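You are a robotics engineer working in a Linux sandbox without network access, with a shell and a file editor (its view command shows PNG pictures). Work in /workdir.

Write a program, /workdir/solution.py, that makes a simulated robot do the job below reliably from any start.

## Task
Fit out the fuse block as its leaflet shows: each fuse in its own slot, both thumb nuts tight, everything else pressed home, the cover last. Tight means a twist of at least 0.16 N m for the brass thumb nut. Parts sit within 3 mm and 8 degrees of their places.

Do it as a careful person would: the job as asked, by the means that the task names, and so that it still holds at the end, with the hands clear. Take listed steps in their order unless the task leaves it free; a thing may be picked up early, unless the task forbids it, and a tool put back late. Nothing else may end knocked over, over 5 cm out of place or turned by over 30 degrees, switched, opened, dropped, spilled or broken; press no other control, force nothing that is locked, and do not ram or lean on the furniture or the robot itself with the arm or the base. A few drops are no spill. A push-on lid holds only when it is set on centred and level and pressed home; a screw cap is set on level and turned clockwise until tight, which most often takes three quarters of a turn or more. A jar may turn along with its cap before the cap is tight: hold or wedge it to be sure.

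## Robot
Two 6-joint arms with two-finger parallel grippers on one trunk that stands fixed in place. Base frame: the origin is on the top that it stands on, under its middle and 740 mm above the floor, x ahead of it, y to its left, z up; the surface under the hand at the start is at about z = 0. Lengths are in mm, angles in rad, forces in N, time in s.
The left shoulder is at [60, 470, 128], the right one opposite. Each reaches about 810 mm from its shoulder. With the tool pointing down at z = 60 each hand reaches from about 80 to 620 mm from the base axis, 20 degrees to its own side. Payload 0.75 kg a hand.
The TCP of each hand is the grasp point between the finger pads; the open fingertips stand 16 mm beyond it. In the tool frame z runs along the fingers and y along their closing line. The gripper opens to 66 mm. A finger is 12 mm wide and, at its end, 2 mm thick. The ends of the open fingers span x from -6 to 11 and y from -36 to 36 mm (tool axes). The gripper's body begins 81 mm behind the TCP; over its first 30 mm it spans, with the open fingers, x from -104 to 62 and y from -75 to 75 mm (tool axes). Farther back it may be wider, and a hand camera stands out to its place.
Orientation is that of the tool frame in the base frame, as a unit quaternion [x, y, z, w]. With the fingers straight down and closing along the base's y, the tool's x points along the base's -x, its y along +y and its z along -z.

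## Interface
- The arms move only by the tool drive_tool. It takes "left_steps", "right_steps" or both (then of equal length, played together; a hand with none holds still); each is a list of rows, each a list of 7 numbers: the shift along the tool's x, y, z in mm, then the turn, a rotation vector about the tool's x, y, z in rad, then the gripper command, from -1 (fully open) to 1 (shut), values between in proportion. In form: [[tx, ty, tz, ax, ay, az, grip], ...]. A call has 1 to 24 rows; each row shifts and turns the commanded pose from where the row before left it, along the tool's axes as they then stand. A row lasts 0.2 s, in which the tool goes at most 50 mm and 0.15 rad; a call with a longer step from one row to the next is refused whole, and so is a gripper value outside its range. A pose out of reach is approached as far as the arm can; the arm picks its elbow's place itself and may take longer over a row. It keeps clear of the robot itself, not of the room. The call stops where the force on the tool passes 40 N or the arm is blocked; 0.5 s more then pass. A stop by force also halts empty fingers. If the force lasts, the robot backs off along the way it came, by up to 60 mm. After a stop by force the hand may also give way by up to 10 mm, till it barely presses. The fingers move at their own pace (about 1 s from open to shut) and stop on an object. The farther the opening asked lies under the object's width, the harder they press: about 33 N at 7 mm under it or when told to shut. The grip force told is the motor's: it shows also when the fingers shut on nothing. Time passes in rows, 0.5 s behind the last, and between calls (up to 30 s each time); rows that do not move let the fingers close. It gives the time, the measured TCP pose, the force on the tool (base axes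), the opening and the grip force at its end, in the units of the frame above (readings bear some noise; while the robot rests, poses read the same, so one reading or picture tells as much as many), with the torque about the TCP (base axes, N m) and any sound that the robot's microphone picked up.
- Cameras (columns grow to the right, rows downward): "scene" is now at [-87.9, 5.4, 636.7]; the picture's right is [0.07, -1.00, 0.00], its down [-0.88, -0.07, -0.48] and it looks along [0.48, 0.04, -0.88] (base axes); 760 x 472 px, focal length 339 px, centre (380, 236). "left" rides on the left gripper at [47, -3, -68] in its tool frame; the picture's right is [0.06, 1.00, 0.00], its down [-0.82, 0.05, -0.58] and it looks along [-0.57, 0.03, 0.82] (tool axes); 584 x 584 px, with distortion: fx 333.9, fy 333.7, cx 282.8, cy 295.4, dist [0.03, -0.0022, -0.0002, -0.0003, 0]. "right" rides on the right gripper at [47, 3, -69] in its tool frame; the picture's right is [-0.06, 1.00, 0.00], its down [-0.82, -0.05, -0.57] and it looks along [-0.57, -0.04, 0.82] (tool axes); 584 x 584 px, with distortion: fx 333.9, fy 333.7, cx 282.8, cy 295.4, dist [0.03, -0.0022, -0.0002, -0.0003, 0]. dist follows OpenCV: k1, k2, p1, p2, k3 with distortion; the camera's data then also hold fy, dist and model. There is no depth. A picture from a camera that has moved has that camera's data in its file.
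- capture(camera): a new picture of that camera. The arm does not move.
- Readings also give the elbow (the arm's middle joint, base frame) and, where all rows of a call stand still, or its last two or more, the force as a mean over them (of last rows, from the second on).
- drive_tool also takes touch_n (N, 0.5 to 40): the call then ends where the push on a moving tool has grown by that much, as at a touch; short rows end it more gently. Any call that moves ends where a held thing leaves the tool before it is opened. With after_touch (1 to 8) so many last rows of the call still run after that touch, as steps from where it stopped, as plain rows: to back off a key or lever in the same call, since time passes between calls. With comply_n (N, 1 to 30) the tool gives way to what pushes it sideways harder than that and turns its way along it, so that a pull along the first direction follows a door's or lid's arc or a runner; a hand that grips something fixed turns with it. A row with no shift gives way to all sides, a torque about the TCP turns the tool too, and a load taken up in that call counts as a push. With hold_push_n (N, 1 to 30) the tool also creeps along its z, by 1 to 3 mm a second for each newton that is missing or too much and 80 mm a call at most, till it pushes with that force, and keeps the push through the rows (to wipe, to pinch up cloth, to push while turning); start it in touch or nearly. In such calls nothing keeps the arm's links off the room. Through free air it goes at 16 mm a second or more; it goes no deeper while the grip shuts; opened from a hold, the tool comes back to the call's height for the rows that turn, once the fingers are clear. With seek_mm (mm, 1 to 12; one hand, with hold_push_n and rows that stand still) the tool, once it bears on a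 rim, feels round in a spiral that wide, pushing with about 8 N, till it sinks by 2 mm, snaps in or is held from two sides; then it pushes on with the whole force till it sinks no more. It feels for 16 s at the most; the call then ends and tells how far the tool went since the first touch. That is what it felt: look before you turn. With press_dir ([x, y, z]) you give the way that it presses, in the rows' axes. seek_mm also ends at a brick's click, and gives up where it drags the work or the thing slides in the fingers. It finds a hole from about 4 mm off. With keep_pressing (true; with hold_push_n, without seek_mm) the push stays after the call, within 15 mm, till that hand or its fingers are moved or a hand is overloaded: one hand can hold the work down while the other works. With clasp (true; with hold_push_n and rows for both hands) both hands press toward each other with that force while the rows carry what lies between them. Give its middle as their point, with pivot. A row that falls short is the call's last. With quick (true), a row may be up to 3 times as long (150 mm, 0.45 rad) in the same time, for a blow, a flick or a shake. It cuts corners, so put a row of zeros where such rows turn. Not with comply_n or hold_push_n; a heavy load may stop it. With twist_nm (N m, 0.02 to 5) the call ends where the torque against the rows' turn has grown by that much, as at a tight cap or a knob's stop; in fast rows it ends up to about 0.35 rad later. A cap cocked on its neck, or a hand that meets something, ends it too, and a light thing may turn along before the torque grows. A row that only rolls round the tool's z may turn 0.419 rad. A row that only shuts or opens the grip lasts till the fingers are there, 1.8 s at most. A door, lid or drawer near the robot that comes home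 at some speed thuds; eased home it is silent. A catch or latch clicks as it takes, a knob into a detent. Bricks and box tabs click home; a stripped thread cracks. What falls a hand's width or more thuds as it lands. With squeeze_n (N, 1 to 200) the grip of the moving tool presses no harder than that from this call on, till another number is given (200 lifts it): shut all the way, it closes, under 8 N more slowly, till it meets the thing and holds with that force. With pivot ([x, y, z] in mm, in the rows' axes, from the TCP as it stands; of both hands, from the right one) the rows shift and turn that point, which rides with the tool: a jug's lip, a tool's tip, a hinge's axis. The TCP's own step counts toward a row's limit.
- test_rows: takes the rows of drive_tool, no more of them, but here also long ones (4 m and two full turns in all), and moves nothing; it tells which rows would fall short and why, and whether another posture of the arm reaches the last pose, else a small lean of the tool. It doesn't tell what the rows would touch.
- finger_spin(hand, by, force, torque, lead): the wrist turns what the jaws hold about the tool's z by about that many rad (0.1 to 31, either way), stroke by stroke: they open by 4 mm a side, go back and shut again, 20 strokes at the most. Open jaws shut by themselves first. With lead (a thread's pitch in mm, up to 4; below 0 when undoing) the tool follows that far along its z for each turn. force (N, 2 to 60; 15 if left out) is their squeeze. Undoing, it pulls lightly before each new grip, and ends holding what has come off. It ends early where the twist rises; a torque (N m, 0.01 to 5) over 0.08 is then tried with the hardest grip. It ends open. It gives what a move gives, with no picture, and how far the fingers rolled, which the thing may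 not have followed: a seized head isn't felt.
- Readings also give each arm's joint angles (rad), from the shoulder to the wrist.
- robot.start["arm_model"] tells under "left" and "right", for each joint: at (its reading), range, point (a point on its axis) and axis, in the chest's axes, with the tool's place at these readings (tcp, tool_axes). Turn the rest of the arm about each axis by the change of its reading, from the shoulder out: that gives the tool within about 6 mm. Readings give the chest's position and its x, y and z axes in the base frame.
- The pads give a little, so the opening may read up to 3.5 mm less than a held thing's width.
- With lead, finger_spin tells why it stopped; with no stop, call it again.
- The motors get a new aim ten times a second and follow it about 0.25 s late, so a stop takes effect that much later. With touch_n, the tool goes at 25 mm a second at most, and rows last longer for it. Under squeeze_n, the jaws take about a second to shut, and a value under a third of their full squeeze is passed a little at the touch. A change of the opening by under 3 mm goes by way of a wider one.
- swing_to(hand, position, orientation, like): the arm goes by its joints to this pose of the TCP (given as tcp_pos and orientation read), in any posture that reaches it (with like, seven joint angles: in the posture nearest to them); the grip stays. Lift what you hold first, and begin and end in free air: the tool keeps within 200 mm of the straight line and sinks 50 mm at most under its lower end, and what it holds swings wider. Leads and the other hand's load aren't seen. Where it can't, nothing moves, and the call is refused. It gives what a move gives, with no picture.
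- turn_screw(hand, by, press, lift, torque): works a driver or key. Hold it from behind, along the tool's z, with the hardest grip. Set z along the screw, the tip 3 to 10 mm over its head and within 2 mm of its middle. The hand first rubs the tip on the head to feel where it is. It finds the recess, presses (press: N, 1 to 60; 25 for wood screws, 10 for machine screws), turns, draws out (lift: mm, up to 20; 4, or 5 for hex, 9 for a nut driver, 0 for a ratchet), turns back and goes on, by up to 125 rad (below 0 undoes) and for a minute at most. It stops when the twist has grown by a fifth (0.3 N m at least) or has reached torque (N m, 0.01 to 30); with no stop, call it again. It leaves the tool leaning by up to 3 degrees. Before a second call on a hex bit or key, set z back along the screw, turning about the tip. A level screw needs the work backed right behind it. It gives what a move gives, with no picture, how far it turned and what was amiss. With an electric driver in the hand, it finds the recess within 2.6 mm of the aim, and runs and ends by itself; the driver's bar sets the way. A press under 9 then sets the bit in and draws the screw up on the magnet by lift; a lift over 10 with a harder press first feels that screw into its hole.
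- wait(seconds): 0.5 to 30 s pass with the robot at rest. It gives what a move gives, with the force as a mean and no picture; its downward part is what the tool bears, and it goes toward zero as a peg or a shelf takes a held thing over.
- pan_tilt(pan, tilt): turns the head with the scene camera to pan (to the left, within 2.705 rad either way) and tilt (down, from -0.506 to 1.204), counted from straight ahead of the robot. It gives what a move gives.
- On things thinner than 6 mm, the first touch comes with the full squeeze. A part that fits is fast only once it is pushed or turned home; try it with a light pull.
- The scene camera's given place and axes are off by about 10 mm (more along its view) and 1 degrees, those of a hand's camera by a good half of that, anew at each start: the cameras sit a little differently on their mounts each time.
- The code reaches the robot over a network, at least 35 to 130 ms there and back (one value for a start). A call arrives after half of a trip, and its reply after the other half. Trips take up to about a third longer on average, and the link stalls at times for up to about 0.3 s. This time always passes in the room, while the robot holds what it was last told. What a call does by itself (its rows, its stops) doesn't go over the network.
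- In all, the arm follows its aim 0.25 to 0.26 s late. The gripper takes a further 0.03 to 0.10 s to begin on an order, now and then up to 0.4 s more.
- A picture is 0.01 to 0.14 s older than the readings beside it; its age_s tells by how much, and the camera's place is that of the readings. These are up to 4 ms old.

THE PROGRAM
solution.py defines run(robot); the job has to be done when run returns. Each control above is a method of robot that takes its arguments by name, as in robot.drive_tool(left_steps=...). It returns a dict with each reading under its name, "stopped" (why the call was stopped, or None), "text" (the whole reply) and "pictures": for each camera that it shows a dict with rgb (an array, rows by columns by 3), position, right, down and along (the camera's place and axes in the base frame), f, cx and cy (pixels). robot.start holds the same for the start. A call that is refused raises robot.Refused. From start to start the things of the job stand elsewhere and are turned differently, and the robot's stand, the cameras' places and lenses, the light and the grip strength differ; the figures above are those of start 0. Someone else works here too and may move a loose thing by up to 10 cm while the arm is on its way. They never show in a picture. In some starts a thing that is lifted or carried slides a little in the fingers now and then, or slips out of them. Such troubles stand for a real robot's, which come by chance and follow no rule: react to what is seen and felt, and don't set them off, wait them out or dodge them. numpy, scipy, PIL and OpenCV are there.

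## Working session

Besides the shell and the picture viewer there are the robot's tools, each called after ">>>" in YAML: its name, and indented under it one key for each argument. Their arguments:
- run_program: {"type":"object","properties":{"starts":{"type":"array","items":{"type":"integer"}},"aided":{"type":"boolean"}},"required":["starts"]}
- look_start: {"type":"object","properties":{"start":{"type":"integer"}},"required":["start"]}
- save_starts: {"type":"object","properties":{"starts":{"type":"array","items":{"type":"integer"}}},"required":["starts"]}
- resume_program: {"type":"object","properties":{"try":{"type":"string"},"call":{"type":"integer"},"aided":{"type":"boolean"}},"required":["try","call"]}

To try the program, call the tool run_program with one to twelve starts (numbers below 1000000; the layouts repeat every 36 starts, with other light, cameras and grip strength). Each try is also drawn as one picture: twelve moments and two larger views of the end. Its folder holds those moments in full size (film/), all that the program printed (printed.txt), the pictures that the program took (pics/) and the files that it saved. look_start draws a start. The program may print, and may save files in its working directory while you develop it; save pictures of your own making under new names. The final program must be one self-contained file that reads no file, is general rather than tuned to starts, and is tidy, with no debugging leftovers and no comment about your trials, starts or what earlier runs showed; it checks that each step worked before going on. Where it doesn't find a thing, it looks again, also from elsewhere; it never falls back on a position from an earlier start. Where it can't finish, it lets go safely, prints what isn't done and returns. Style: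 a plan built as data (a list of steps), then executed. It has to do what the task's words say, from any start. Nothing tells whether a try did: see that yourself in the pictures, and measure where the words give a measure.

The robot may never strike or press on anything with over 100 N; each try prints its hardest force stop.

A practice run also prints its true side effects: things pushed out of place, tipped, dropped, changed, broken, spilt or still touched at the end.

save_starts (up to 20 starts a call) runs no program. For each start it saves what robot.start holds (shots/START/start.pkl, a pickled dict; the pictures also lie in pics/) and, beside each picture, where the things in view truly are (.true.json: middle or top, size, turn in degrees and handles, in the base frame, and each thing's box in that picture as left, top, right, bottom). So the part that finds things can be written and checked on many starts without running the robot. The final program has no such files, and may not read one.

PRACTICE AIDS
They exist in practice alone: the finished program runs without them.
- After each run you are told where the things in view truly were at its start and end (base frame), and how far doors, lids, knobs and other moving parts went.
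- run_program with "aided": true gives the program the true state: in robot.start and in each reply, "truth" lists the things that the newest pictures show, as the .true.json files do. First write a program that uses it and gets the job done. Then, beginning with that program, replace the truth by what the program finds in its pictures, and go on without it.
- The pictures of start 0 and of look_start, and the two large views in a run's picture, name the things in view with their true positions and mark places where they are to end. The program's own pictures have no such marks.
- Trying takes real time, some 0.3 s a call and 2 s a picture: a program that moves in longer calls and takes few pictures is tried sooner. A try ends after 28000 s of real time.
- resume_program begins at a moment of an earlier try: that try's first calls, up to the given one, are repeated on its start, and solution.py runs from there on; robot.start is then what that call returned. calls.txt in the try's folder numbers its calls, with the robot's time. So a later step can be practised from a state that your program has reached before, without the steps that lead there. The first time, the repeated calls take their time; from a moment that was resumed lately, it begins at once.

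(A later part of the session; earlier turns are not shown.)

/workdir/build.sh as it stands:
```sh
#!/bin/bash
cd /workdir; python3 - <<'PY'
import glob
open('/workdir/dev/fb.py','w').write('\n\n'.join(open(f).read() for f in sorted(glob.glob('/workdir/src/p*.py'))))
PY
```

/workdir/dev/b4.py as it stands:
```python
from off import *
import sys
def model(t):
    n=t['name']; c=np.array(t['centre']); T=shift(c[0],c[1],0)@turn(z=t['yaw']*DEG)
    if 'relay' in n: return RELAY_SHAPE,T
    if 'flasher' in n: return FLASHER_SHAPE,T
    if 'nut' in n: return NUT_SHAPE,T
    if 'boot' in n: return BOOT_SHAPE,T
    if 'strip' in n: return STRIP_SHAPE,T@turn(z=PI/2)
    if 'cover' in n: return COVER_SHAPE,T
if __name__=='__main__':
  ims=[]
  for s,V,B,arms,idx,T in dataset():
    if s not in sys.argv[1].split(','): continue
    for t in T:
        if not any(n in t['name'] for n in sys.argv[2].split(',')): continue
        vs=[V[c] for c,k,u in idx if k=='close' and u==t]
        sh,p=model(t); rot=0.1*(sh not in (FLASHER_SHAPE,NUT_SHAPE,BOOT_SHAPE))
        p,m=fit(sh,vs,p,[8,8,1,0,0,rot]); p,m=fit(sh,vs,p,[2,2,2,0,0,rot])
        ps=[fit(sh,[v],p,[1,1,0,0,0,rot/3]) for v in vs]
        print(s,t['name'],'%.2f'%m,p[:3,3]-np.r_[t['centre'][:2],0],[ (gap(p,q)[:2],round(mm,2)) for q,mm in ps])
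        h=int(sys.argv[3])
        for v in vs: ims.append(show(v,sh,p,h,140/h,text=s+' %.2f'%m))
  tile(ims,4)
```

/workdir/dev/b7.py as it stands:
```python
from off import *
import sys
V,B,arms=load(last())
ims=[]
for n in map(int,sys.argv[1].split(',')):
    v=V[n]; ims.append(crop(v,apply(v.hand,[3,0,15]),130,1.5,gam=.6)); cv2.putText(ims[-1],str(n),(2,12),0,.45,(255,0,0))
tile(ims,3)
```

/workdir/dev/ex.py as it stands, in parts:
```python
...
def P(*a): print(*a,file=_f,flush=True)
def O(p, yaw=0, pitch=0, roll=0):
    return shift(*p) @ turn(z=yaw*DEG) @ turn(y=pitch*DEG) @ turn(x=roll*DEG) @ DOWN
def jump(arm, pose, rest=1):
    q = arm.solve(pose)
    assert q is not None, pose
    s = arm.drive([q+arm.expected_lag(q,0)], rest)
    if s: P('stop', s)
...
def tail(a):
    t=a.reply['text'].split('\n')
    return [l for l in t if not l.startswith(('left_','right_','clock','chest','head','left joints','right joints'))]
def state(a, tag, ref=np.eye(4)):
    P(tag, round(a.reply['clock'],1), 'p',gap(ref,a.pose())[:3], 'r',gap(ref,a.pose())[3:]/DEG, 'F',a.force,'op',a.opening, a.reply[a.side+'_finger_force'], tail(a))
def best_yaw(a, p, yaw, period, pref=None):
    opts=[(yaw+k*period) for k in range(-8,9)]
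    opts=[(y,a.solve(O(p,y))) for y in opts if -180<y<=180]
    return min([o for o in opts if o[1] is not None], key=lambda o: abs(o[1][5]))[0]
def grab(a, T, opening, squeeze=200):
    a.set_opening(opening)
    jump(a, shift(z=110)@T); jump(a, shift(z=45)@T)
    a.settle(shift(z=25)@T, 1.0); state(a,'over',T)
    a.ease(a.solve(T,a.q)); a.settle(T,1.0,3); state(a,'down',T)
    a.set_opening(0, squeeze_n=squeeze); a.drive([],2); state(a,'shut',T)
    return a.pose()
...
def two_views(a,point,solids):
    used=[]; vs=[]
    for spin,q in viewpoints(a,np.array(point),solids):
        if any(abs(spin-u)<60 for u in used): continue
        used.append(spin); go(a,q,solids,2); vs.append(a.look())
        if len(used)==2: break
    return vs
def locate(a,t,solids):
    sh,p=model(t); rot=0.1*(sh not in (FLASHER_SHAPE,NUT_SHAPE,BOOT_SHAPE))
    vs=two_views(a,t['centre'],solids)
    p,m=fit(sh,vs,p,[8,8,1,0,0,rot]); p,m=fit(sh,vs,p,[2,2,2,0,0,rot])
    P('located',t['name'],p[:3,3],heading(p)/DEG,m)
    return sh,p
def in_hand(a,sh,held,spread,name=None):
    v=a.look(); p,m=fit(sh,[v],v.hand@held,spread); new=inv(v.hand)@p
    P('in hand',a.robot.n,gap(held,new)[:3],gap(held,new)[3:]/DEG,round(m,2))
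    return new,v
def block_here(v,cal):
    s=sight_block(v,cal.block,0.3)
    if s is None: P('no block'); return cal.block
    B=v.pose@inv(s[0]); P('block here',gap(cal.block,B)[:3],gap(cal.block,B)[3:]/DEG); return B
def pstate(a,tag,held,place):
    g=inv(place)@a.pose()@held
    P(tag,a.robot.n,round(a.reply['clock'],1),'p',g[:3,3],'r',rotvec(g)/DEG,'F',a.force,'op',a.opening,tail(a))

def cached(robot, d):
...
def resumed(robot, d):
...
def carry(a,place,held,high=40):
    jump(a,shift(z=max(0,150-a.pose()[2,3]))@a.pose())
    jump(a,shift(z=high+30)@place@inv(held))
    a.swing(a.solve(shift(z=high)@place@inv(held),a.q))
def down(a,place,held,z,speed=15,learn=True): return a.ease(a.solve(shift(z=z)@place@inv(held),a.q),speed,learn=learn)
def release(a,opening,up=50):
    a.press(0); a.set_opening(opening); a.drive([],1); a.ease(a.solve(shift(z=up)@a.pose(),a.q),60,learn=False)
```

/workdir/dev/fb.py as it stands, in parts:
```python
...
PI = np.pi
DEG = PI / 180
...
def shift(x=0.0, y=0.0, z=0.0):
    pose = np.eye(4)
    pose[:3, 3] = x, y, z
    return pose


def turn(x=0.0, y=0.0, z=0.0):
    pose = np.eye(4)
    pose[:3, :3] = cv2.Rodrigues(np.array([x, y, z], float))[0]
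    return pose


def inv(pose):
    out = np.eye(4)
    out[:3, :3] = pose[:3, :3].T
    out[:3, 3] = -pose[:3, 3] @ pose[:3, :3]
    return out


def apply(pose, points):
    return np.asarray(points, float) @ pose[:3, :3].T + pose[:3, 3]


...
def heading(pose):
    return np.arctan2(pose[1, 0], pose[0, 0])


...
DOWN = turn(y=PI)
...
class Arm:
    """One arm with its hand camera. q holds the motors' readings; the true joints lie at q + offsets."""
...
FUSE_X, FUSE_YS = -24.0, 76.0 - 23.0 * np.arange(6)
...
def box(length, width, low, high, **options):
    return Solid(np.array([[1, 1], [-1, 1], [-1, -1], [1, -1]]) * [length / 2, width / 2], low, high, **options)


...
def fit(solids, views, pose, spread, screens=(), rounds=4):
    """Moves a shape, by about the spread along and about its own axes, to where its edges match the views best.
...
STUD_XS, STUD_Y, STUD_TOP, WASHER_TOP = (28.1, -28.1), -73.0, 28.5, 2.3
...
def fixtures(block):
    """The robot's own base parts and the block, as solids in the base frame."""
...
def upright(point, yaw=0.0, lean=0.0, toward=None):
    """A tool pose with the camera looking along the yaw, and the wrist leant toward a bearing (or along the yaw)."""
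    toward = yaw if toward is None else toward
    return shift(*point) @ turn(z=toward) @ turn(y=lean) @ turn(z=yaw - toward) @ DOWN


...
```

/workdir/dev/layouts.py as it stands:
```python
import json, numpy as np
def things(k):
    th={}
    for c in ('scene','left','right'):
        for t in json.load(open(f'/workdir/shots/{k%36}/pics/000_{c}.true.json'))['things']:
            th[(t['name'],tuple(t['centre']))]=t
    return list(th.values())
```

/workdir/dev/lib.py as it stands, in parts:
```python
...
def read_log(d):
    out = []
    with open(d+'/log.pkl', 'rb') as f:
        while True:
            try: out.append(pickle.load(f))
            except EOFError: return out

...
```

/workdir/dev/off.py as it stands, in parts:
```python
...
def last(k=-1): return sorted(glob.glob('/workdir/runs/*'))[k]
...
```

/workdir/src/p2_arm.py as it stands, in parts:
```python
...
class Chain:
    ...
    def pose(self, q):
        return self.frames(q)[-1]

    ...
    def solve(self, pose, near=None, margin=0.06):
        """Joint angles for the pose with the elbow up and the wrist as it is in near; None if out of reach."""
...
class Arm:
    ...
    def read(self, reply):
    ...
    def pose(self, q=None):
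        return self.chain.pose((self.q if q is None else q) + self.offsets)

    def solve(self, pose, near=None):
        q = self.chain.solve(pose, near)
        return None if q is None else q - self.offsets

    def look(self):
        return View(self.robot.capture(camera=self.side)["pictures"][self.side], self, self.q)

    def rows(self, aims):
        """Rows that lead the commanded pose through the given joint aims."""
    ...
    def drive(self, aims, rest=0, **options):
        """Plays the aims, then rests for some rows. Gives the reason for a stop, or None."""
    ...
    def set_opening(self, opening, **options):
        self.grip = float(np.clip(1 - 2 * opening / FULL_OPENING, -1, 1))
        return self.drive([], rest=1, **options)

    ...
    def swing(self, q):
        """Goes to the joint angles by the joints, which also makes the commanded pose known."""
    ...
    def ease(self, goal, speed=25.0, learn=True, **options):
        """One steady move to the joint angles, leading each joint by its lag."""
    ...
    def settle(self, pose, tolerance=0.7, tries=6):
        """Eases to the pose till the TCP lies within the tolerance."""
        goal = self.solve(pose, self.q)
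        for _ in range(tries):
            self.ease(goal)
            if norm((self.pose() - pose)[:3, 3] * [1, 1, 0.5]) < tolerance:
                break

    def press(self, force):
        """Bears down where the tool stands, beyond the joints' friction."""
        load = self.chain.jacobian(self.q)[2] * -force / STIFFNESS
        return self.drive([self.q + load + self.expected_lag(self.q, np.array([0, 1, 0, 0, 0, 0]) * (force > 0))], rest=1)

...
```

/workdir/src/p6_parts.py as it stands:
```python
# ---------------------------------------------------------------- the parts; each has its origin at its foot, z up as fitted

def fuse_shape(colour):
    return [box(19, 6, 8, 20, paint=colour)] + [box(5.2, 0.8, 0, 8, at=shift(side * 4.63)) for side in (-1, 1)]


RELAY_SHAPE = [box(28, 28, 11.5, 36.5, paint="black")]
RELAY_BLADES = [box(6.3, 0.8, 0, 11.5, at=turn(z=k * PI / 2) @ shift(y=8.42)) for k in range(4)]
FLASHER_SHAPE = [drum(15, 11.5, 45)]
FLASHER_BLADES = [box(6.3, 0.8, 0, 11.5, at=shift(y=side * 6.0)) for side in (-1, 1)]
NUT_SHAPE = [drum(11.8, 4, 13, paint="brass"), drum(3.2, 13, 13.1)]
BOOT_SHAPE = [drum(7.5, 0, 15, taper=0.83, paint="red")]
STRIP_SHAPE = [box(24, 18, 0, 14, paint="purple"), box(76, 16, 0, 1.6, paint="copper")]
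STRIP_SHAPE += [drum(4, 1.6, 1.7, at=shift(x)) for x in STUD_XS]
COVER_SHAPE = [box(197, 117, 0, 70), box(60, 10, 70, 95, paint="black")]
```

```bash
cd /workdir; tail -2 runs/020_start0/calls.txt | cut -c1-200
cat > /workdir/solution.py <<'E'
import sys; sys.path.insert(0, '/workdir/dev')
from ex import *
def run(robot):
    rb, L, R, cal = resumed(robot,'018_start0'); a=R; a.grip=1
    place=cal.block@shift(STUD_XS[0],STUD_Y,WASHER_TOP+1.6); solids=fixtures(cal.block)
    def roll(by,step=.4,rest=0,**o):
        n=int(np.ceil(abs(by)/step))
        r=rb.drive_tool(right_steps=[[0,0,0,0,0,by/n,a.grip]]*n+[[0]*6+[a.grip]]*rest,**o); aim=a.q+a.lag; aim[5]+=by*a.chain.sense; a.read(r); a.lag=aim-a.q
        if r['stopped']: a.lag=np.zeros(6)
        return r['stopped']
    def note(k): P(k,rb.n,round(a.reply['clock'],1),apply(inv(place),a.pose()[:3,3]),round(heading(a.pose()@DOWN)/DEG,1),a.opening,a.reply['right_torque'][2],round(a.lag[5]*1000),tail(a)[1:])
    for k in range(12):
        roll(0.1,rest=1); note(k)
    a.set_opening(29); a.swing(a.solve(shift(z=45)@a.pose(),a.q))
    t=dict(name='red stud boot',centre=[203,-182,7],yaw=0)
    sh,p=locate(a,t,solids)
    grab(a,O(np.r_[p[:2,3],21],45)@shift(-3.2),40)
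    held=inv(O([0,0,21])@shift(-3.2))
    place=cal.block@shift(STUD_XS[0],STUD_Y,WASHER_TOP+1.6+13)
    carry(a,place,held,35)
    held,v=in_hand(a,sh,held,[1.5,0,0.3,0,0.0,0]); block_here(v,cal)
    down(a,place,held,16); pstate(a,'hover',held,place); a.look()
    down(a,place,held,9,10,False); pstate(a,'on',held,place)
    down(a,place,held,5,10,False); pstate(a,'on',held,place)
    for f in (5,10,15,20,25):
        a.press(f); pstate(a,'press',held,place)
    a.look()
    release(a,30,40); a.look()
E
```

```text
280 424.7 s drive_tool
281 424.8 s capture
```

>>> resume_program:
  try: "020_start0"
  call: 281

```text
start 0: the program ran to its end; ended at 481 s after 46 calls; force stops 0; side effects: none; picture: runs/021_start0/film.png
truly, at the start (base frame, mm): main fuse strip middle [224.0, -387.0, 7.0], turned 156.0 degrees; orange fuse middle [356.0, 230.0, 3.0], turned 151.0 degrees; red fuse middle [162.0, 361.0, 3.0], turned -107.0 degrees; blue fuse middle [213.0, 140.0, 8.0], turned -90.0 degrees; yellow fuse middle [333.0, 156.0, 3.0], turned 33.0 degrees; white fuse middle [105.0, -23.0, 3.0], turned -91.0 degrees; green fuse middle [273.0, 469.0, 3.0], turned 39.0 degrees; black relay middle [128.0, 239.0, 18.0], turned 149.0 degrees; black relay middle [126.0, 151.0, 18.0], turned -24.0 degrees; silver flasher can middle [334.0, 73.0, 22.0], turned 156.0 degrees; brass thumb nut middle [63.0, -55.0, 7.0], turned 157.0 degrees; red stud boot middle [286.0, -296.0, 7.0], turned 138.0 degrees; brass thumb nut middle [201.0, -244.0, 7.0], turned -157.0 degrees; red stud boot middle [203.0, -182.0, 7.0], turned -49.0 degrees; clear cover middle [391.0, -120.0, 48.0], turned 78.0 degrees; fuse rest middle [270.0, 305.0, 7.0], turned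 -90.0 degrees
truly, at the end (base frame, mm): main fuse strip middle [244.0, -69.0, 50.0], turned 90.0 degrees; orange fuse middle [356.0, 230.0, 3.0], turned 151.0 degrees; red fuse middle [162.0, 361.0, 3.0], turned -107.0 degrees; blue fuse middle [213.0, 140.0, 8.0], turned -90.0 degrees; yellow fuse middle [333.0, 156.0, 3.0], turned 33.0 degrees; white fuse middle [105.0, -23.0, 3.0], turned -91.0 degrees; green fuse middle [273.0, 469.0, 3.0], turned 39.0 degrees; black relay middle [128.0, 239.0, 18.0], turned 149.0 degrees; black relay middle [126.0, 151.0, 18.0], turned -24.0 degrees; silver flasher can middle [334.0, 73.0, 22.0], turned 156.0 degrees; brass thumb nut middle [63.0, -55.0, 7.0], turned 157.0 degrees; red stud boot middle [286.0, -296.0, 7.0], turned 138.0 degrees; brass thumb nut middle [273.0, -68.0, 51.0], turned 124.0 degrees; red stud boot middle [273.0, -68.0, 66.0], turned -94.0 degrees; clear cover middle [391.0, -120.0, 48.0], turned 78.0 degrees; fuse rest middle [270.0, 305.0, 7.0], turned -90.0 degrees
```

```bash
cd /workdir; d=$(ls -d runs/* | tail -1); echo $d; cat $d/out.txt | sed "s/'stops so far[^']*'//" | cut -c1-320
```

```text
runs/021_start0
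0 1 425.9 [ 0.73 -0.04 23.24] -156.2 21.9 0.39 -7 []
1 2 426.9 [ 1.44  0.2  23.44] -161.4 22.1 0.33 4 []
2 3 427.9 [ 2.82  0.19 23.33] -167.9 22.0 0.16 -10 []
3 4 428.9 [ 3.72 -0.02 23.43] -173.3 21.7 0.27 -1 []
4 5 429.9 [ 5.   -0.2  23.32] -179.5 21.6 0.27 -6 []
5 6 430.9 [ 5.81 -0.93 23.24] 175.0 21.3 0.32 0 []
6 7 431.9 [ 5.92 -1.46 23.25] 169.8 21.2 0.47 7 []
7 8 432.9 [ 6.12 -1.97 23.34] 163.4 20.8 0.15 -1 []
8 9 434.0 [ 7.12 -3.15 23.28] 157.1 19.5 0.2 -9 []
9 10 435.0 [ 7.83 -4.27 23.38] 151.6 18.7 0.33 -5 []
10 11 436.0 [ 8.13 -5.38 23.29] 145.5 17.0 0.09 -9 []
11 12 437.0 [ 8.25 -6.75 23.12] 140.0 16.2 0.17 -2 []
located red stud boot [ 196.37 -182.39    0.29] 0.0 0.6661446704516928
over 454.3 p [-0.63  0.19 25.55] r [ 0.29 -0.14  0.04] F [0.2 0.1 0.1] op 40.0 0.0 []
down 458.4 p [-0.77 -0.55 -0.33] r [-0.21  0.37 -0.05] F [ 0.2  1.2 -1.3] op 40.0 0.1 []
shut 460.6 p [-0.57 -0.56 -0.25] r [0.14 0.19 0.06] F [-0.4  1.6 -0.3] op 14.0 33.6 []
in hand 31 [-0.08  0.    0.44] [0. 0. 0.] 0.4
block here [ 0.55 -0.05  0.07] [0.05 0.05 0.07]
hover 32 467.9 p [-1.52  0.78 15.78] r [ 0.12 -0.05  0.07] F [-0.3 -0.5 -0.6] op 14.0 []
on 34 469.9 p [ 0.77 -0.78  9.7 ] r [ 0.09 -0.06 -0.15] F [-0.7  0.7  2.2] op 14.0 []
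on 35 471.4 p [-0.43 -0.05  4.51] r [-0.04  0.16  0.09] F [-0.2 -0.5  0.3] op 14.0 []
press 36 472.4 p [-0.54 -0.79  2.16] r [-0.41  0.28  0.1 ] F [-0.7 -0.1  2.3] op 14.0 []
press 37 473.4 p [-0.02 -0.03  1.05] r [-0.3   0.16  0.19] F [0.1 2.4 9.8] op 14.0 ['heard: snap', ]
press 38 474.4 p [-0.06 -0.08  0.96] r [-0.38  0.23  0.18] F [-0.4 -1.  16.4] op 14.0 []
press 39 475.4 p [-0.16 -0.08  0.86] r [-0.39  0.24  0.19] F [-0.2  0.3 22.4] op 14.0 []
press 40 476.4 p [-0.1  -0.12  0.75] r [-0.47  0.14  0.21] F [-1.4 -0.9 23.9] op 14.0 []
```

```bash
cd /workdir
python3 - <<'E'
p='/workdir/src/p6_parts.py'; s=open(p).read()
s=s.replace('''[box(19, 6, 8, 20, paint=colour)] + [box(5.2, 0.8, 0, 8, at=shift(side * 4.63)) for side in (-1, 1)]''','''[box(19, 6, -6, 6, paint=colour)] + [box(5.2, 0.8, -14, -6, at=shift(side * 4.63)) for side in (-1, 1)]''')
open(p,'w').write(s)
s=open('/workdir/dev/ex.py').read()
s+='''
def flat_fit(sh,vs,c,z=3):
    best=(0,None)
    for yaw in np.arange(12)*PI/6:
        p=shift(c[0],c[1],z)@turn(z=yaw)@turn(x=PI/2)
        p,m=fit(sh,vs,p,[5,0,5,0,.2,0],rounds=2)
        if m>best[0]: best=(m,p)
    p,m=fit(sh,vs,best[1],[1,0.5,1,0,.05,0])
    P('flat',p[:3,3],heading(p)/DEG,m)
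    return p
'''
open('/workdir/dev/ex.py','w').write(s)
E
./build.sh
cat > /workdir/solution.py <<'E'
import sys; sys.path.insert(0, '/workdir/dev')
from ex import *
def run(robot):
    rb, L, R, cal = cached(robot,'018_start0'); a=L; B=cal.block
    solids=fixtures(B)
    for colour,c,slot in (('green',(268,469,3),3),('orange',(350,230,3),2),('yellow',(327,156,3),1)):
        sh=fuse_shape(colour); a.set_opening(66)
        p=flat_fit(sh,two_views(a,c,solids),c)
        yaw=best_yaw(a,p[:3,3]+[0,0,15],heading(p)/DEG+90,180)
        T=O(np.r_[p[:2,3],17.0],yaw)@shift(-3.2)
        grab(a,T,32)
        held=inv(a.pose())@p; held[1,3]=0
        stage=B@shift(22,47,3)@turn(z=PI)@turn(x=PI/2)
        if (stage[:3,2])[1]<0: stage=B@shift(22,47,3)@turn(x=PI/2)
        opts=[s for s in (stage,stage@turn(z=PI)) if (s@inv(held))[2,2]<-0.9]
        stage=opts[0]
        carry(a,stage,held,25); down(a,stage,held,4); down(a,stage,held,-1,10,False); pstate(a,'laid',held,stage)
        release(a,32,40)
        v=a.look(); block_here(v,cal)
        p=flat_fit(sh,[v],stage[:3,3],43)
        if p[2,1]<0: p=p@turn(z=PI)
        # fuse frame: y up, z toward head (+y of block). tool z down and toward blades, tool x down and toward head
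        s=np.sqrt(.5); G=np.eye(4); G[:3,2]=[0,-s,-s]; G[:3,0]=[0,-s,s]; G[:3,1]=np.cross(G[:3,2],G[:3,0])
        G=shift(0,-3+0.6,3)@G@shift(-8.3,0,-17)
        T=p@G; P('q',a.solve(T))
        a.swing(a.solve(shift(z=40)@T)); a.settle(shift(z=12)@T,0.7); a.look()
        a.ease(a.solve(shift(z=-2)@T,a.q),10,learn=False); state(a,'down',T); a.look()
        a.set_opening(0); a.drive([],2); state(a,'shut',T)
        held=inv(a.pose())@p; held[1,3]=0
        a.ease(a.solve(shift(z=40)@T,a.q),60,learn=False)
        held,v=in_hand(a,sh,held,[0,.5,.5,.05,0,0])
        place=[B@shift(FUSE_X,FUSE_YS[slot],6)@turn(z=k) for k in (0,PI)]
        place=[s for s in place if (s@inv(held))[1,2]<0][0]
        P('q',a.solve(place@inv(held)))
        a.swing(a.solve(shift(z=35)@place@inv(held)))
        held,v=in_hand(a,sh,held,[0,.5,.5,.05,0,0]); block_here(v,cal)
        down(a,place,held,12); pstate(a,'hover',held,place); a.look()
        down(a,place,held,6,10,False); pstate(a,'on',held,place)
        d=(a.pose()[:3,:3].T@[0,0,-1]).tolist()
        a.drive([],2,hold_push_n=20,seek_mm=3,press_dir=d); pstate(a,'seek',held,place)
        in_hand(a,sh,held,[0,.5,.5,.05,0,0])
        a.swing(a.q); pstate(a,'sync',held,place)
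        a.set_opening(30); a.drive([],1); a.ease(a.solve(shift(z=50)@a.pose(),a.q),60,learn=False); a.look()
        a.swing(a.solve(O([300,200,200])))
E
```

```text
(no output)
```

>>> run_program:
  starts: [0]
  aided: true

```text
start 0: the program crashed; ended at 59 s after 41 calls; force stops 0; side effects: fb fuse green is still touched; picture: runs/022_start0/film.png
truly, at the start (base frame, mm): main fuse strip middle [224.0, -387.0, 7.0], turned 156.0 degrees; orange fuse middle [356.0, 230.0, 3.0], turned 151.0 degrees; red fuse middle [162.0, 361.0, 3.0], turned -107.0 degrees; blue fuse middle [213.0, 140.0, 8.0], turned -90.0 degrees; yellow fuse middle [333.0, 156.0, 3.0], turned 33.0 degrees; white fuse middle [105.0, -23.0, 3.0], turned -91.0 degrees; green fuse middle [273.0, 469.0, 3.0], turned 39.0 degrees; black relay middle [128.0, 239.0, 18.0], turned 149.0 degrees; black relay middle [126.0, 151.0, 18.0], turned -24.0 degrees; silver flasher can middle [334.0, 73.0, 22.0], turned 156.0 degrees; brass thumb nut middle [63.0, -55.0, 7.0], turned 157.0 degrees; red stud boot middle [286.0, -296.0, 7.0], turned 138.0 degrees; brass thumb nut middle [201.0, -244.0, 7.0], turned -157.0 degrees; red stud boot middle [203.0, -182.0, 7.0], turned -49.0 degrees; clear cover middle [391.0, -120.0, 48.0], turned 78.0 degrees; fuse rest middle [270.0, 305.0, 7.0], turned -90.0 degrees
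truly, at the end (base frame, mm): main fuse strip middle [224.0, -387.0, 7.0], turned 156.0 degrees; orange fuse middle [356.0, 230.0, 3.0], turned 151.0 degrees; red fuse middle [162.0, 361.0, 3.0], turned -107.0 degrees; blue fuse middle [213.0, 140.0, 8.0], turned -90.0 degrees; white fuse middle [105.0, -23.0, 3.0], turned -91.0 degrees; green fuse middle [266.0, 49.0, 83.0], turned 70.0 degrees; black relay middle [128.0, 239.0, 18.0], turned 149.0 degrees; black relay middle [126.0, 151.0, 18.0], turned -24.0 degrees; silver flasher can middle [334.0, 73.0, 22.0], turned 156.0 degrees; brass thumb nut middle [63.0, -55.0, 7.0], turned 157.0 degrees; red stud boot middle [286.0, -296.0, 7.0], turned 138.0 degrees; brass thumb nut middle [201.0, -244.0, 7.0], turned -157.0 degrees; red stud boot middle [203.0, -182.0, 7.0], turned -49.0 degrees; clear cover middle [391.0, -120.0, 48.0], turned 78.0 degrees; fuse rest middle [270.0, 305.0, 7.0], turned -90.0 degrees; leaflet middle [584.0, 85.0, 133.0], turned -90.0 degrees
Traceback (most recent call last):
  File "solution.py", line 35, in run
    a.swing(a.solve(shift(z=35)@place@inv(held)))
    ~~~~~~~^^^^^^^^^^^^^^^^^^^^^^^^^^^^^^^^^^^^^^
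  File "/workdir/dev/fb.py", line 227, in swing
    self.read(self.robot.swing_to(hand=self.side, position=pose[:3, 3].tolist(),
              ~~~~~~~~~~~~~~~~~~~^^^^^^^^^^^^^^^^^^^^^^^^^^^^^^^^^^^^^^^^^^^^^^^
  File "/workdir/dev/lib.py", line 39, in call
    r = getattr(self.robot, name)(**kw)
Refused: it found no way there; nothing moved
```

```bash
cd /workdir; d=$(ls -d runs/* | tail -1); echo $d; cat $d/out.txt | sed "s/'stops so far[^']*'//" | cut -c1-320; grep capture $d/calls.txt | cut -d' ' -f1 | tr '\n' ,
```

```text
runs/022_start0
flat [267.42 472.73   1.9 ] 128.19698187684514 0.5668895114729112
over 20.2 p [ 0.23  0.09 25.11] r [-0.   -0.05  0.1 ] F [-0.5  0.8  0.4] op 32.0 0.1 []
down 23.5 p [ 0.41 -0.19  0.21] r [-0.08  0.1  -0.16] F [ 0.  -0.6  0.9] op 32.0 0.1 []
shut 25.5 p [ 0.31 -0.11 -0.12] r [-0.08 -0.01 -0.19] F [ 1.3 -0.9  4.8] op 17.7 33.0 []
laid 21 36.1 p [ 0.54  0.52 -0.23] r [ 0.09 -0.06  0.03] F [-0.2 -1.   4.1] op 17.7 []
block here [0.15 0.54 0.02] [-0.43  0.02 -0.06]
flat [258.13  53.39  43.49] 179.51394650244106 0.6471530872030935
q [ 0.92  0.2   2.14  1.35  0.42 -1.74]
down 54.4 p [ 1.26 -0.38 -0.57] r [-0.32  0.09  0.22] F [0.6 0.4 2.2] op 31.9 0.2 []
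shut 56.8 p [-0.76 -0.96 -0.6 ] r [-0.53  0.14 -0.08] F [-2.4  0.6  6.4] op 17.7 33.0 []
in hand 40 [0.41 0.   0.38] [-0.01  8.24 -0.02] 0.37
q [1.12 0.23 2.02 0.74 0.35 2.15]
5,7,26,34,36,40,
```

```bash
cd /workdir/dev; python3 b7.py 26,34,36,40; cat > b8.py <<'E'
from off import *
from layouts import things
log=lib.read_log(last()); r=type('R',(),{})(); r.start=log[0][3]
arms={h:Arm(r,h) for h in ('left','right')}
s=np.sqrt(.5)
for h,sg in (('left',1),('right',1),('left',-1)):
  a=arms[h]; print(h,'lean',sg)
  for bx,by in product((196,250,300),(-95,0,104)):
    out=[]
    for y in (-39,76):
        T=upright((bx-24,by+y+sg*12,62),-sg*PI/2,-45*DEG)
        q=a.chain.solve(T,margin=-1); out.append(q)
    print(bx,by,*out)
E
python3 b8.py; python3 - <<'E'
import sys; sys.path.insert(0,'/workdir/dev')
from layouts import things
print([ (k,t['centre'][:2],t['yaw']) for k in range(36) for t in things(k) if 'cover' in t['name']])
E
```

```text
left lean 1
196 -95 [ 1.33  0.54  1.56  0.57  0.32 -0.72] [ 1.25  0.25  2.06  1.25  0.24 -1.47]
196 0 [ 1.27  0.3   1.98  1.12  0.24 -1.33] [ 1.14  0.02  2.39  1.59  0.3  -1.91]
196 104 [ 1.15  0.05  2.36  1.57  0.29 -1.88] [ 0.88 -0.25  2.69  1.5   0.47 -2.01]
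250 -95 [ 1.22  0.59  1.47  0.67  0.41 -0.88] [ 1.11  0.3   1.97  1.18  0.35 -1.49]
250 0 [ 1.13  0.35  1.9   1.09  0.34 -1.39] [ 0.97  0.09  2.29  1.42  0.42 -1.86]
250 104 [ 0.99  0.11  2.26  1.4   0.41 -1.83] [ 0.69 -0.12  2.57  1.37  0.59 -2.04]
300 -95 [ 1.12  0.65  1.36  0.69  0.5  -0.96] [ 1.    0.36  1.87  1.1   0.44 -1.49]
300 0 [ 1.03  0.41  1.79  1.04  0.44 -1.4 ] [ 0.84  0.17  2.18  1.29  0.51 -1.82]
300 104 [ 0.86  0.19  2.15  1.28  0.5  -1.79] [ 0.56 -0.01  2.43  1.27  0.67 -2.04]
right lean 1
196 -95 [ 1.35  0.65  1.35 -0.17  1.9   2.93] None
196 0 None None
196 104 None None
250 -95 [ 1.24  0.7   1.26 -0.24  1.93  2.82] None
250 0 None None
250 104 None None
300 -95 [ 1.16  0.77  1.14 -0.31  1.96  2.72] None
300 0 None None
300 104 None None
left lean -1
196 -95 None None
196 0 None [ 1.37  0.87  0.95 -0.16  2.09  2.92]
196 104 [ 1.37  0.92  0.84 -0.17  2.14  2.91] [ 1.32  0.52  1.6  -0.18  1.79  2.93]
250 -95 None None
250 0 None [ 1.28  0.94  0.82 -0.25  2.14  2.8 ]
250 104 [ 1.28  1.    0.69 -0.25  2.2   2.78] [ 1.21  0.57  1.51 -0.26  1.81  2.82]
300 -95 None None
300 0 None [ 1.19  1.04  0.61 -0.33  2.21  2.67]
300 104 None [ 1.12  0.63  1.4  -0.33  1.83  2.72]
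[(0, [391.0, -120.0], 78.0), (1, [397.0, -304.0], -100.0), (2, [445.0, -381.0], -158.0), (3, [310.0, -302.0], -111.0), (4, [509.0, -217.0], -116.0), (5, [570.0, -316.0], 70.0), (6, [526.0, -287.0], -81.0), (7, [414.0, -384.0], 69.0), (8, [327.0, -410.0], -78.0), (9, [546.0, -241.0], -27.0), (10, [412.0, -317.0], -80.0), (11, [508.0, -455.0], -167.0), (12, [400.0, -228.0], -90.0), (13, [383.0, -357.0], 140.0), (14, [377.0, -334.0], 15.0), (15, [402.0, -294.0], 99.0), (16, [394.0, -285.0], -102.0), (17, [352.0, -377.0], 26.0), (18, [494.0, -186.0], 176.0), (19, [399.0, -428.0], -38.0), (20, [530.0, -340.0], 58.0), (21, [455.0, -178.0], -100.0), (22, [429.0, -93.0], -88.0), (23, [627.0, -242.0], -103.0), (24, [369.0, -404.0], 137.0), (25, [50.0, -188.0], -58.0), (26, [546.0, -344.0], -143.0), (27, [505.0, -219.0], -2.0), (28, [421.0, -148.0], 86.0), (29, [495.0, -346.0], 129.0), (30, [456.0, -354.0], 76.0), (31, [534.0, -343.0], 70.0), (32, [542.0, -409.0], 110.0), (33, [425.0, -395.0], 2.0), (34, [509.0, -151.0], -4.0), (35, [522.0, -238.0], 96.0)]
```

View /workdir/view/a.png

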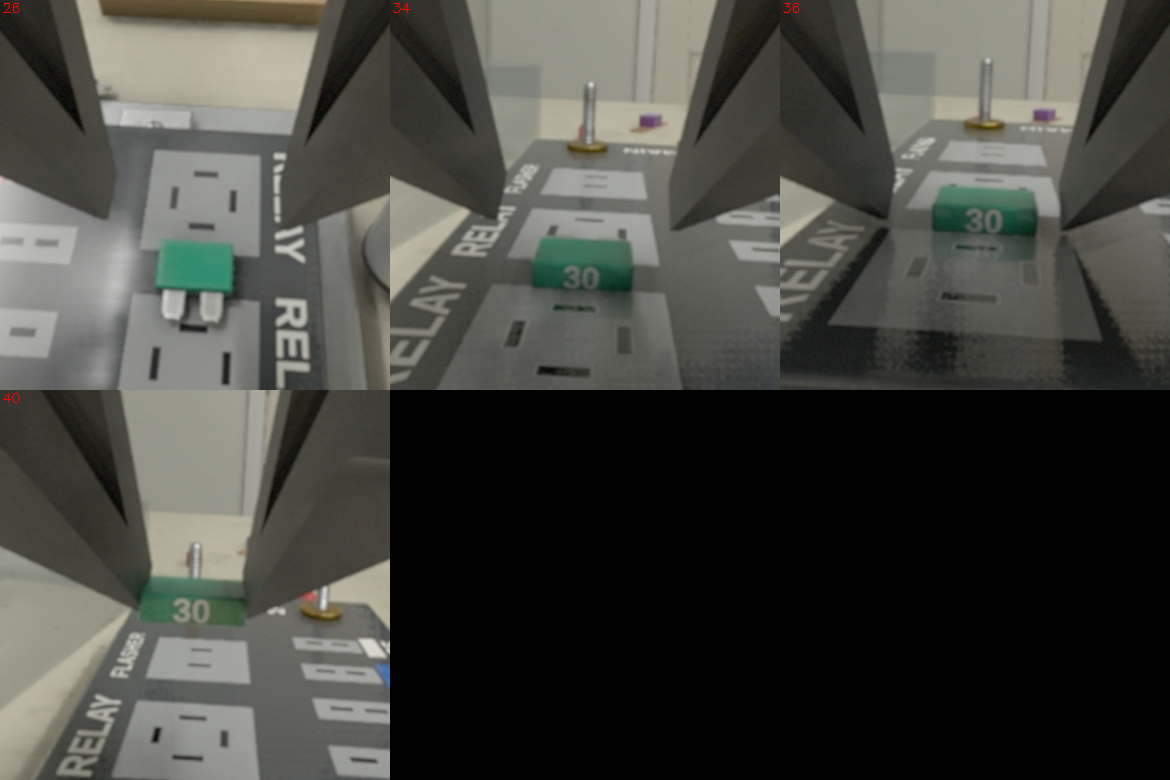

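```bash
cd /workdir
python3 - <<'E'
p='/workdir/solution.py'; s=open(p).read()
s=s.replace("held,v=in_hand(a,sh,held,[0,.5,.5,.05,0,0])\n        place=","in_hand(a,sh,held,[0,.5,.5,0,0,0])\n        place=")
s=s.replace("        a.swing(a.solve(shift(z=35)@place@inv(held)))\n        held,v=in_hand(a,sh,held,[0,.5,.5,.05,0,0]); block_here(v,cal)\n",
"""        jump(a,shift(z=35)@place@inv(held),3); pstate(a,'rolled',held,place); P(a.q,a.lag*1000)
        _,v=in_hand(a,sh,held,[0,.5,.5,0,0,0]); block_here(v,cal)
""")
s=s.replace("        a.swing(a.q); pstate(a,'sync',held,place)\n","""        if not a.reply['stopped']: a.swing(a.q)
        pstate(a,'sync',held,place)
""")
s=s.replace("        a.swing(a.solve(O([300,200,200])))","        jump(a,shift(z=100)@a.pose()); jump(a,O([300,200,200]))")
open(p,'w').write(s)
E
```

```text
(no output)
```

>>> run_program:
  starts: [0]
  aided: true

```text
start 0: the program ran to its end; ended at 249 s after 158 calls; force stops 0; side effects: none; picture: runs/023_start0/film.png
truly, at the start (base frame, mm): main fuse strip middle [224.0, -387.0, 7.0], turned 156.0 degrees; orange fuse middle [356.0, 230.0, 3.0], turned 151.0 degrees; red fuse middle [162.0, 361.0, 3.0], turned -107.0 degrees; blue fuse middle [213.0, 140.0, 8.0], turned -90.0 degrees; yellow fuse middle [333.0, 156.0, 3.0], turned 33.0 degrees; white fuse middle [105.0, -23.0, 3.0], turned -91.0 degrees; green fuse middle [273.0, 469.0, 3.0], turned 39.0 degrees; black relay middle [128.0, 239.0, 18.0], turned 149.0 degrees; black relay middle [126.0, 151.0, 18.0], turned -24.0 degrees; silver flasher can middle [334.0, 73.0, 22.0], turned 156.0 degrees; brass thumb nut middle [63.0, -55.0, 7.0], turned 157.0 degrees; red stud boot middle [286.0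, -296.0, 7.0], turned 138.0 degrees; brass thumb nut middle [201.0, -244.0, 7.0], turned -157.0 degrees; red stud boot middle [203.0, -182.0, 7.0], turned -49.0 degrees; clear cover middle [391.0, -120.0, 48.0], turned 78.0 degrees; fuse rest middle [270.0, 305.0, 7.0], turned -90.0 degrees
truly, at the end (base frame, mm): main fuse strip middle [224.0, -387.0, 7.0], turned 156.0 degrees; orange fuse middle [221.0, 35.0, 43.0], turned -90.0 degrees; red fuse middle [162.0, 361.0, 3.0], turned -107.0 degrees; blue fuse middle [213.0, 140.0, 8.0], turned -90.0 degrees; yellow fuse middle [221.0, 58.0, 43.0], turned -90.0 degrees; white fuse middle [105.0, -23.0, 3.0], turned -91.0 degrees; green fuse middle [221.0, 12.0, 43.0], turned -90.0 degrees; black relay middle [128.0, 239.0, 18.0], turned 149.0 degrees; black relay middle [126.0, 151.0, 18.0], turned -24.0 degrees; silver flasher can middle [334.0, 73.0, 22.0], turned 156.0 degrees; brass thumb nut middle [63.0, -55.0, 7.0], turned 157.0 degrees; red stud boot middle [286.0, -296.0, 7.0], turned 138.0 degrees; brass thumb nut middle [201.0, -244.0, 7.0], turned -157.0 degrees; red stud boot middle [203.0, -182.0, 7.0], turned -49.0 degrees; clear cover middle [391.0, -120.0, 48.0], turned 78.0 degrees; fuse rest middle [270.0, 305.0, 7.0], turned -90.0 degrees
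```

```bash
cd /workdir; d=$(ls -d runs/* | tail -1); echo $d; cat $d/out.txt | sed "s/'stops so far[^']*'//" | cut -c1-320; grep capture $d/calls.txt | cut -d' ' -f1 | tr '\n' ,
```

```text
runs/023_start0
flat [267.4  472.87   2.02] 128.32762042880572 0.5548446651797997
over 20.4 p [ 0.48  0.03 24.81] r [ 0.06 -0.23  0.24] F [0.7 0.5 1.1] op 32.0 0.1 []
down 23.6 p [ 0.94  0.09 -0.15] r [-0.02  0.15  0.16] F [0.1 0.5 0.7] op 32.0 0.2 []
shut 25.8 p [ 0.15 -0.05 -0.91] r [-0.02  0.    0.08] F [0.8 0.3 6.7] op 18.0 33.0 []
laid 21 36.7 p [-0.46  0.15 -0.76] r [ 0.07  0.04 -0.03] F [0.1 0.3 0.4] op 18.0 []
block here [0.03 0.45 0.25] [-0.58 -0.08  0.02]
flat [258.78  52.8   43.44] -179.360772839187 0.6307991458041082
q [ 0.92  0.2   2.15  1.36  0.41 -1.74]
down 53.4 p [-0.78 -0.32 -0.31] r [-0.49  0.13  0.27] F [-0.8  0.2  8.2] op 31.5 0.1 []
shut 55.8 p [ 1.66  0.81 -0.53] r [-0.14  0.12  0.62] F [-0.1  0.9  4.5] op 18.1 33.2 []
in hand 38 [1.18 0.01 0.47] [ 0. -0. -0.] 0.28
q [1.09 0.22 2.12 1.4  0.3  1.49]
rolled 40 63.8 p [ 0.81  0.98 40.03] r [-0.77 -0.35  0.23] F [0.2 0.3 1.4] op 18.1 []
[1.08 0.13 2.1  1.13 0.34 1.78] [  1.66  -3.13 -14.94  -9.72   6.09  18.38]
in hand 41 [-0.25 -0.01  1.19] [ 0. -0.  0.] 0.5
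block here [-0.78 -0.24 -0.09] [-0.34  0.29 -0.11]
hover 42 66.8 p [-0.48  1.66 12.18] r [-0.04  0.18  0.23] F [ 0.3 -0.1 -0.4] op 18.1 []
on 44 68.5 p [ 0.45 -0.11  7.42] r [-0.27  0.16  0.38] F [-1.6  6.   3.6] op 18.1 []
seek 45 74.7 p [-0.36 -2.29  0.43] r [-3.51  0.09  0.14] F [ 1.7 -4.6  0.9] op 18.1 ['the left tool went since the first touch: [-1.0, -0.6, -7.2]', 'heard: snap', 'stopped in row 2 (left hand): it sank and bears again, or is held from two sides; the commanded pose is now the measured one']
in hand 46 [-0.44 -0.   -0.03] [  0.1  -11.22  -0.07] 0.5
sync 46 74.7 p [-0.36 -2.29  0.43] r [-3.51  0.09  0.14] F [ 1.7 -4.6  0.9] op 18.1 ['the left tool went since the first touch: [-1.0, -0.6, -7.2]', 'heard: snap', 'stopped in row 2 (left hand): it sank and bears again, or is held from two sides; the commanded pose is now the measured one']
flat [345.62 232.01   2.14] -119.4275612934964 0.5916891537393995
over 104.6 p [-0.13  0.21 25.15] r [ 0.05  0.12 -0.01] F [-0.8  1.5  0.6] op 32.0 0.1 []
down 108.6 p [ 0.37 -0.57  1.26] r [-0.01  0.1  -0.07] F [ 0.  -0.2  1.2] op 32.0 0.0 []
shut 110.8 p [ 0.47 -0.83  0.51] r [-0.3  -0.21  0.01] F [-0.2 -0.7  2.7] op 17.8 32.7 []
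laid 75 120.7 p [ 0.01 -0.03 -0.85] r [ 0.05 -0.03 -0.1 ] F [-1.2  0.3  4.8] op 17.8 []
block here [ 0.33 -0.19 -0.02] [-0.06  0.17  0.04]
flat [258.49  53.16  43.  ] -179.27120173962882 0.6895667926196496
q [ 0.92  0.2   2.15  1.37  0.4  -1.74]
down 136.1 p [-0.46  0.06  0.05] r [-0.27 -0.3  -0.17] F [-0.8  1.2  2.8] op 32.0 0.5 []
shut 138.2 p [-3.76 -0.66  0.04] r [-0.16 -0.19 -0.82] F [-2.  -0.2  5.4] op 17.7 33.3 []
in hand 93 [-0.6   0.01 -0.08] [-0.  0. -0.] 0.36
q [1.06 0.17 2.21 1.5  0.3  1.35]
rolled 95 146.2 p [ 3.84 -2.43 33.53] r [-0.02 -0.67 -0.23] F [ 1.4 -1.2 -0.6] op 17.7 []
[1.06 0.09 2.16 1.18 0.33 1.67] [  4.81 -26.49  -0.86  -9.21   1.22  20.12]
in hand 96 [-0.7   0.02  1.27] [-0. -0.  0.] 0.55
block here [-0.42 -0.22  0.16] [-0.31  0.36 -0.1 ]
hover 97 148.8 p [ 0.23 -0.25 11.09] r [ 0.17 -0.25 -0.38] F [-0.8  0.7 -0.9] op 17.7 []
on 99 150.7 p [ 1.92 -0.98  7.81] r [-0.07 -0.64 -0.06] F [0.  0.2 0.9] op 17.7 []
seek 100 158.3 p [-0.39 -1.44  0.46] r [-4.04 -0.48 -0.17] F [-0.7  2.5  4.3] op 17.7 ['the left tool went since the first touch: [-2.6, 2.0, -7.9]', 'heard: snap', 'stopped in row 2 (left hand): it sank and bears again, or is held from two sides; the commanded pose is now the measured one']
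in hand 101 [-0.51  0.01  0.21] [-0.06 -4.89  0.04] 0.64
sync 101 158.3 p [-0.39 -1.44  0.46] r [-4.04 -0.48 -0.17] F [-0.7  2.5  4.3] op 17.7 ['the left tool went since the first touch: [-2.6, 2.0, -7.9]', 'heard: snap', 'stopped in row 2 (left hand): it sank and bears again, or is held from two sides; the commanded pose is now the measured one']
flat [327.97 159.17   3.  ] 121.58884546180448 0.6348168613325745
over 190.5 p [ 0.2  -0.06 26.6 ] r [0.02 0.   0.05] F [ 1.3 -0.5 -0.3] op 31.8 0.0 []
down 193.7 p [ 0.09 -0.28 -0.08] r [-0.02 -0.04  0.05] F [-0.3 -0.3  1.1] op 31.8 0.1 []
shut 196.0 p [ 0.16 -0.39 -0.6 ] r [-0.13 -0.11  0.03] F [0.2 0.3 5.9] op 17.4 33.0 []
laid 129 205.5 p [-0.94  0.74 -0.91] r [ 0.03  0.09 -0.13] F [-0.2  0.1  5.6] op 17.4 []
block here [-0.07  0.19  0.12] [-0.53  0.07 -0.05]
flat [259.23  51.06  43.87] -179.5570047870976 0.7024165237582135
q [ 0.92  0.2   2.14  1.35  0.41 -1.73]
down 219.9 p [-1.37  0.03 -0.99] r [-0.44  0.   -0.25] F [-0.1  2.   3.6] op 32.0 0.3 []
shut 222.2 p [-4.45 -1.11 -0.88] r [-0.43 -0.   -0.45] F [-2.4  2.5  6.4] op 18.0 33.6 []
in hand 144 [0.19 0.   0.69] [-0.  0.  0.] 0.41
q [1.03 0.12 2.28 1.52 0.32 1.3 ]
rolled 146 230.3 p [ 3.14 -0.82 33.46] r [ 0.06 -0.19 -0.12] F [ 1.6 -2.  -0.8] op 18.0 []
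[1.02 0.04 2.23 1.21 0.36 1.62] [  5.56 -22.28  -0.76   5.38  -2.05   4.07]
in hand 147 [-0.1   0.01  1.98] [ 0.  0. -0.] 0.59
block here [-0.64 -0.08  0.38] [-0.27  0.29 -0.1 ]
hover 148 232.8 p [-0.52  0.39 11.37] r [-0.25  0.07 -0.33] F [-0.2  0.   0.3] op 18.0 []
on 150 234.6 p [0.76 0.99 7.51] r [-0.11 -0.1   0.01] F [1.1 1.7 2.3] op 18.0 []
seek 151 240.1 p [-0.36 -0.12  0.59] r [-3.53 -0.31 -0.55] F [ 0.2 -1.6  1.5] op 18.0 ['the left tool went since the first touch: [-0.9, -0.1, -6.7]', 'heard: snap', 'stopped in row 2 (left hand): it sank and bears again, or is held from two sides; the commanded pose is now the measured one']
in hand 152 [0.21 0.   0.73] [-0.02 -3.61  0.02] 0.65
sync 152 240.1 p [-0.36 -0.12  0.59] r [-3.53 -0.31 -0.55] F [ 0.2 -1.6  1.5] op 18.0 ['the left tool went since the first touch: [-0.9, -0.1, -6.7]', 'heard: snap', 'stopped in row 2 (left hand): it sank and bears again, or is held from two sides; the commanded pose is now the measured one']
5,7,26,32,34,38,41,43,46,50,55,57,80,87,89,93,96,98,101,105,110,112,134,138,140,144,147,149,152,156,
```

```bash
cd /workdir
cd dev; python3 b4.py 0,14,24,34 cover 200
```

```text
0 clear cover 0.41 [-7.46 -0.49 -0.39] [(array([0., 0.]), np.float64(0.39)), (array([0., 0.]), np.float64(0.41))]
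14 clear cover 0.40 [ 5.76 -2.66  0.64] [(array([-0.84, -0.38]), np.float64(0.43)), (array([0.03, 0.22]), np.float64(0.44))]
24 clear cover 0.35 [ 2.2   0.99 -0.22] [(array([ 0.  , -0.01]), np.float64(0.34)), (array([-0.05, -0.06]), np.float64(0.36))]
34 clear cover 0.36 [ 0.87  4.86 -3.27] [(array([-0.02, -0.08]), np.float64(0.37)), (array([0.03, 0.09]), np.float64(0.36))]
```

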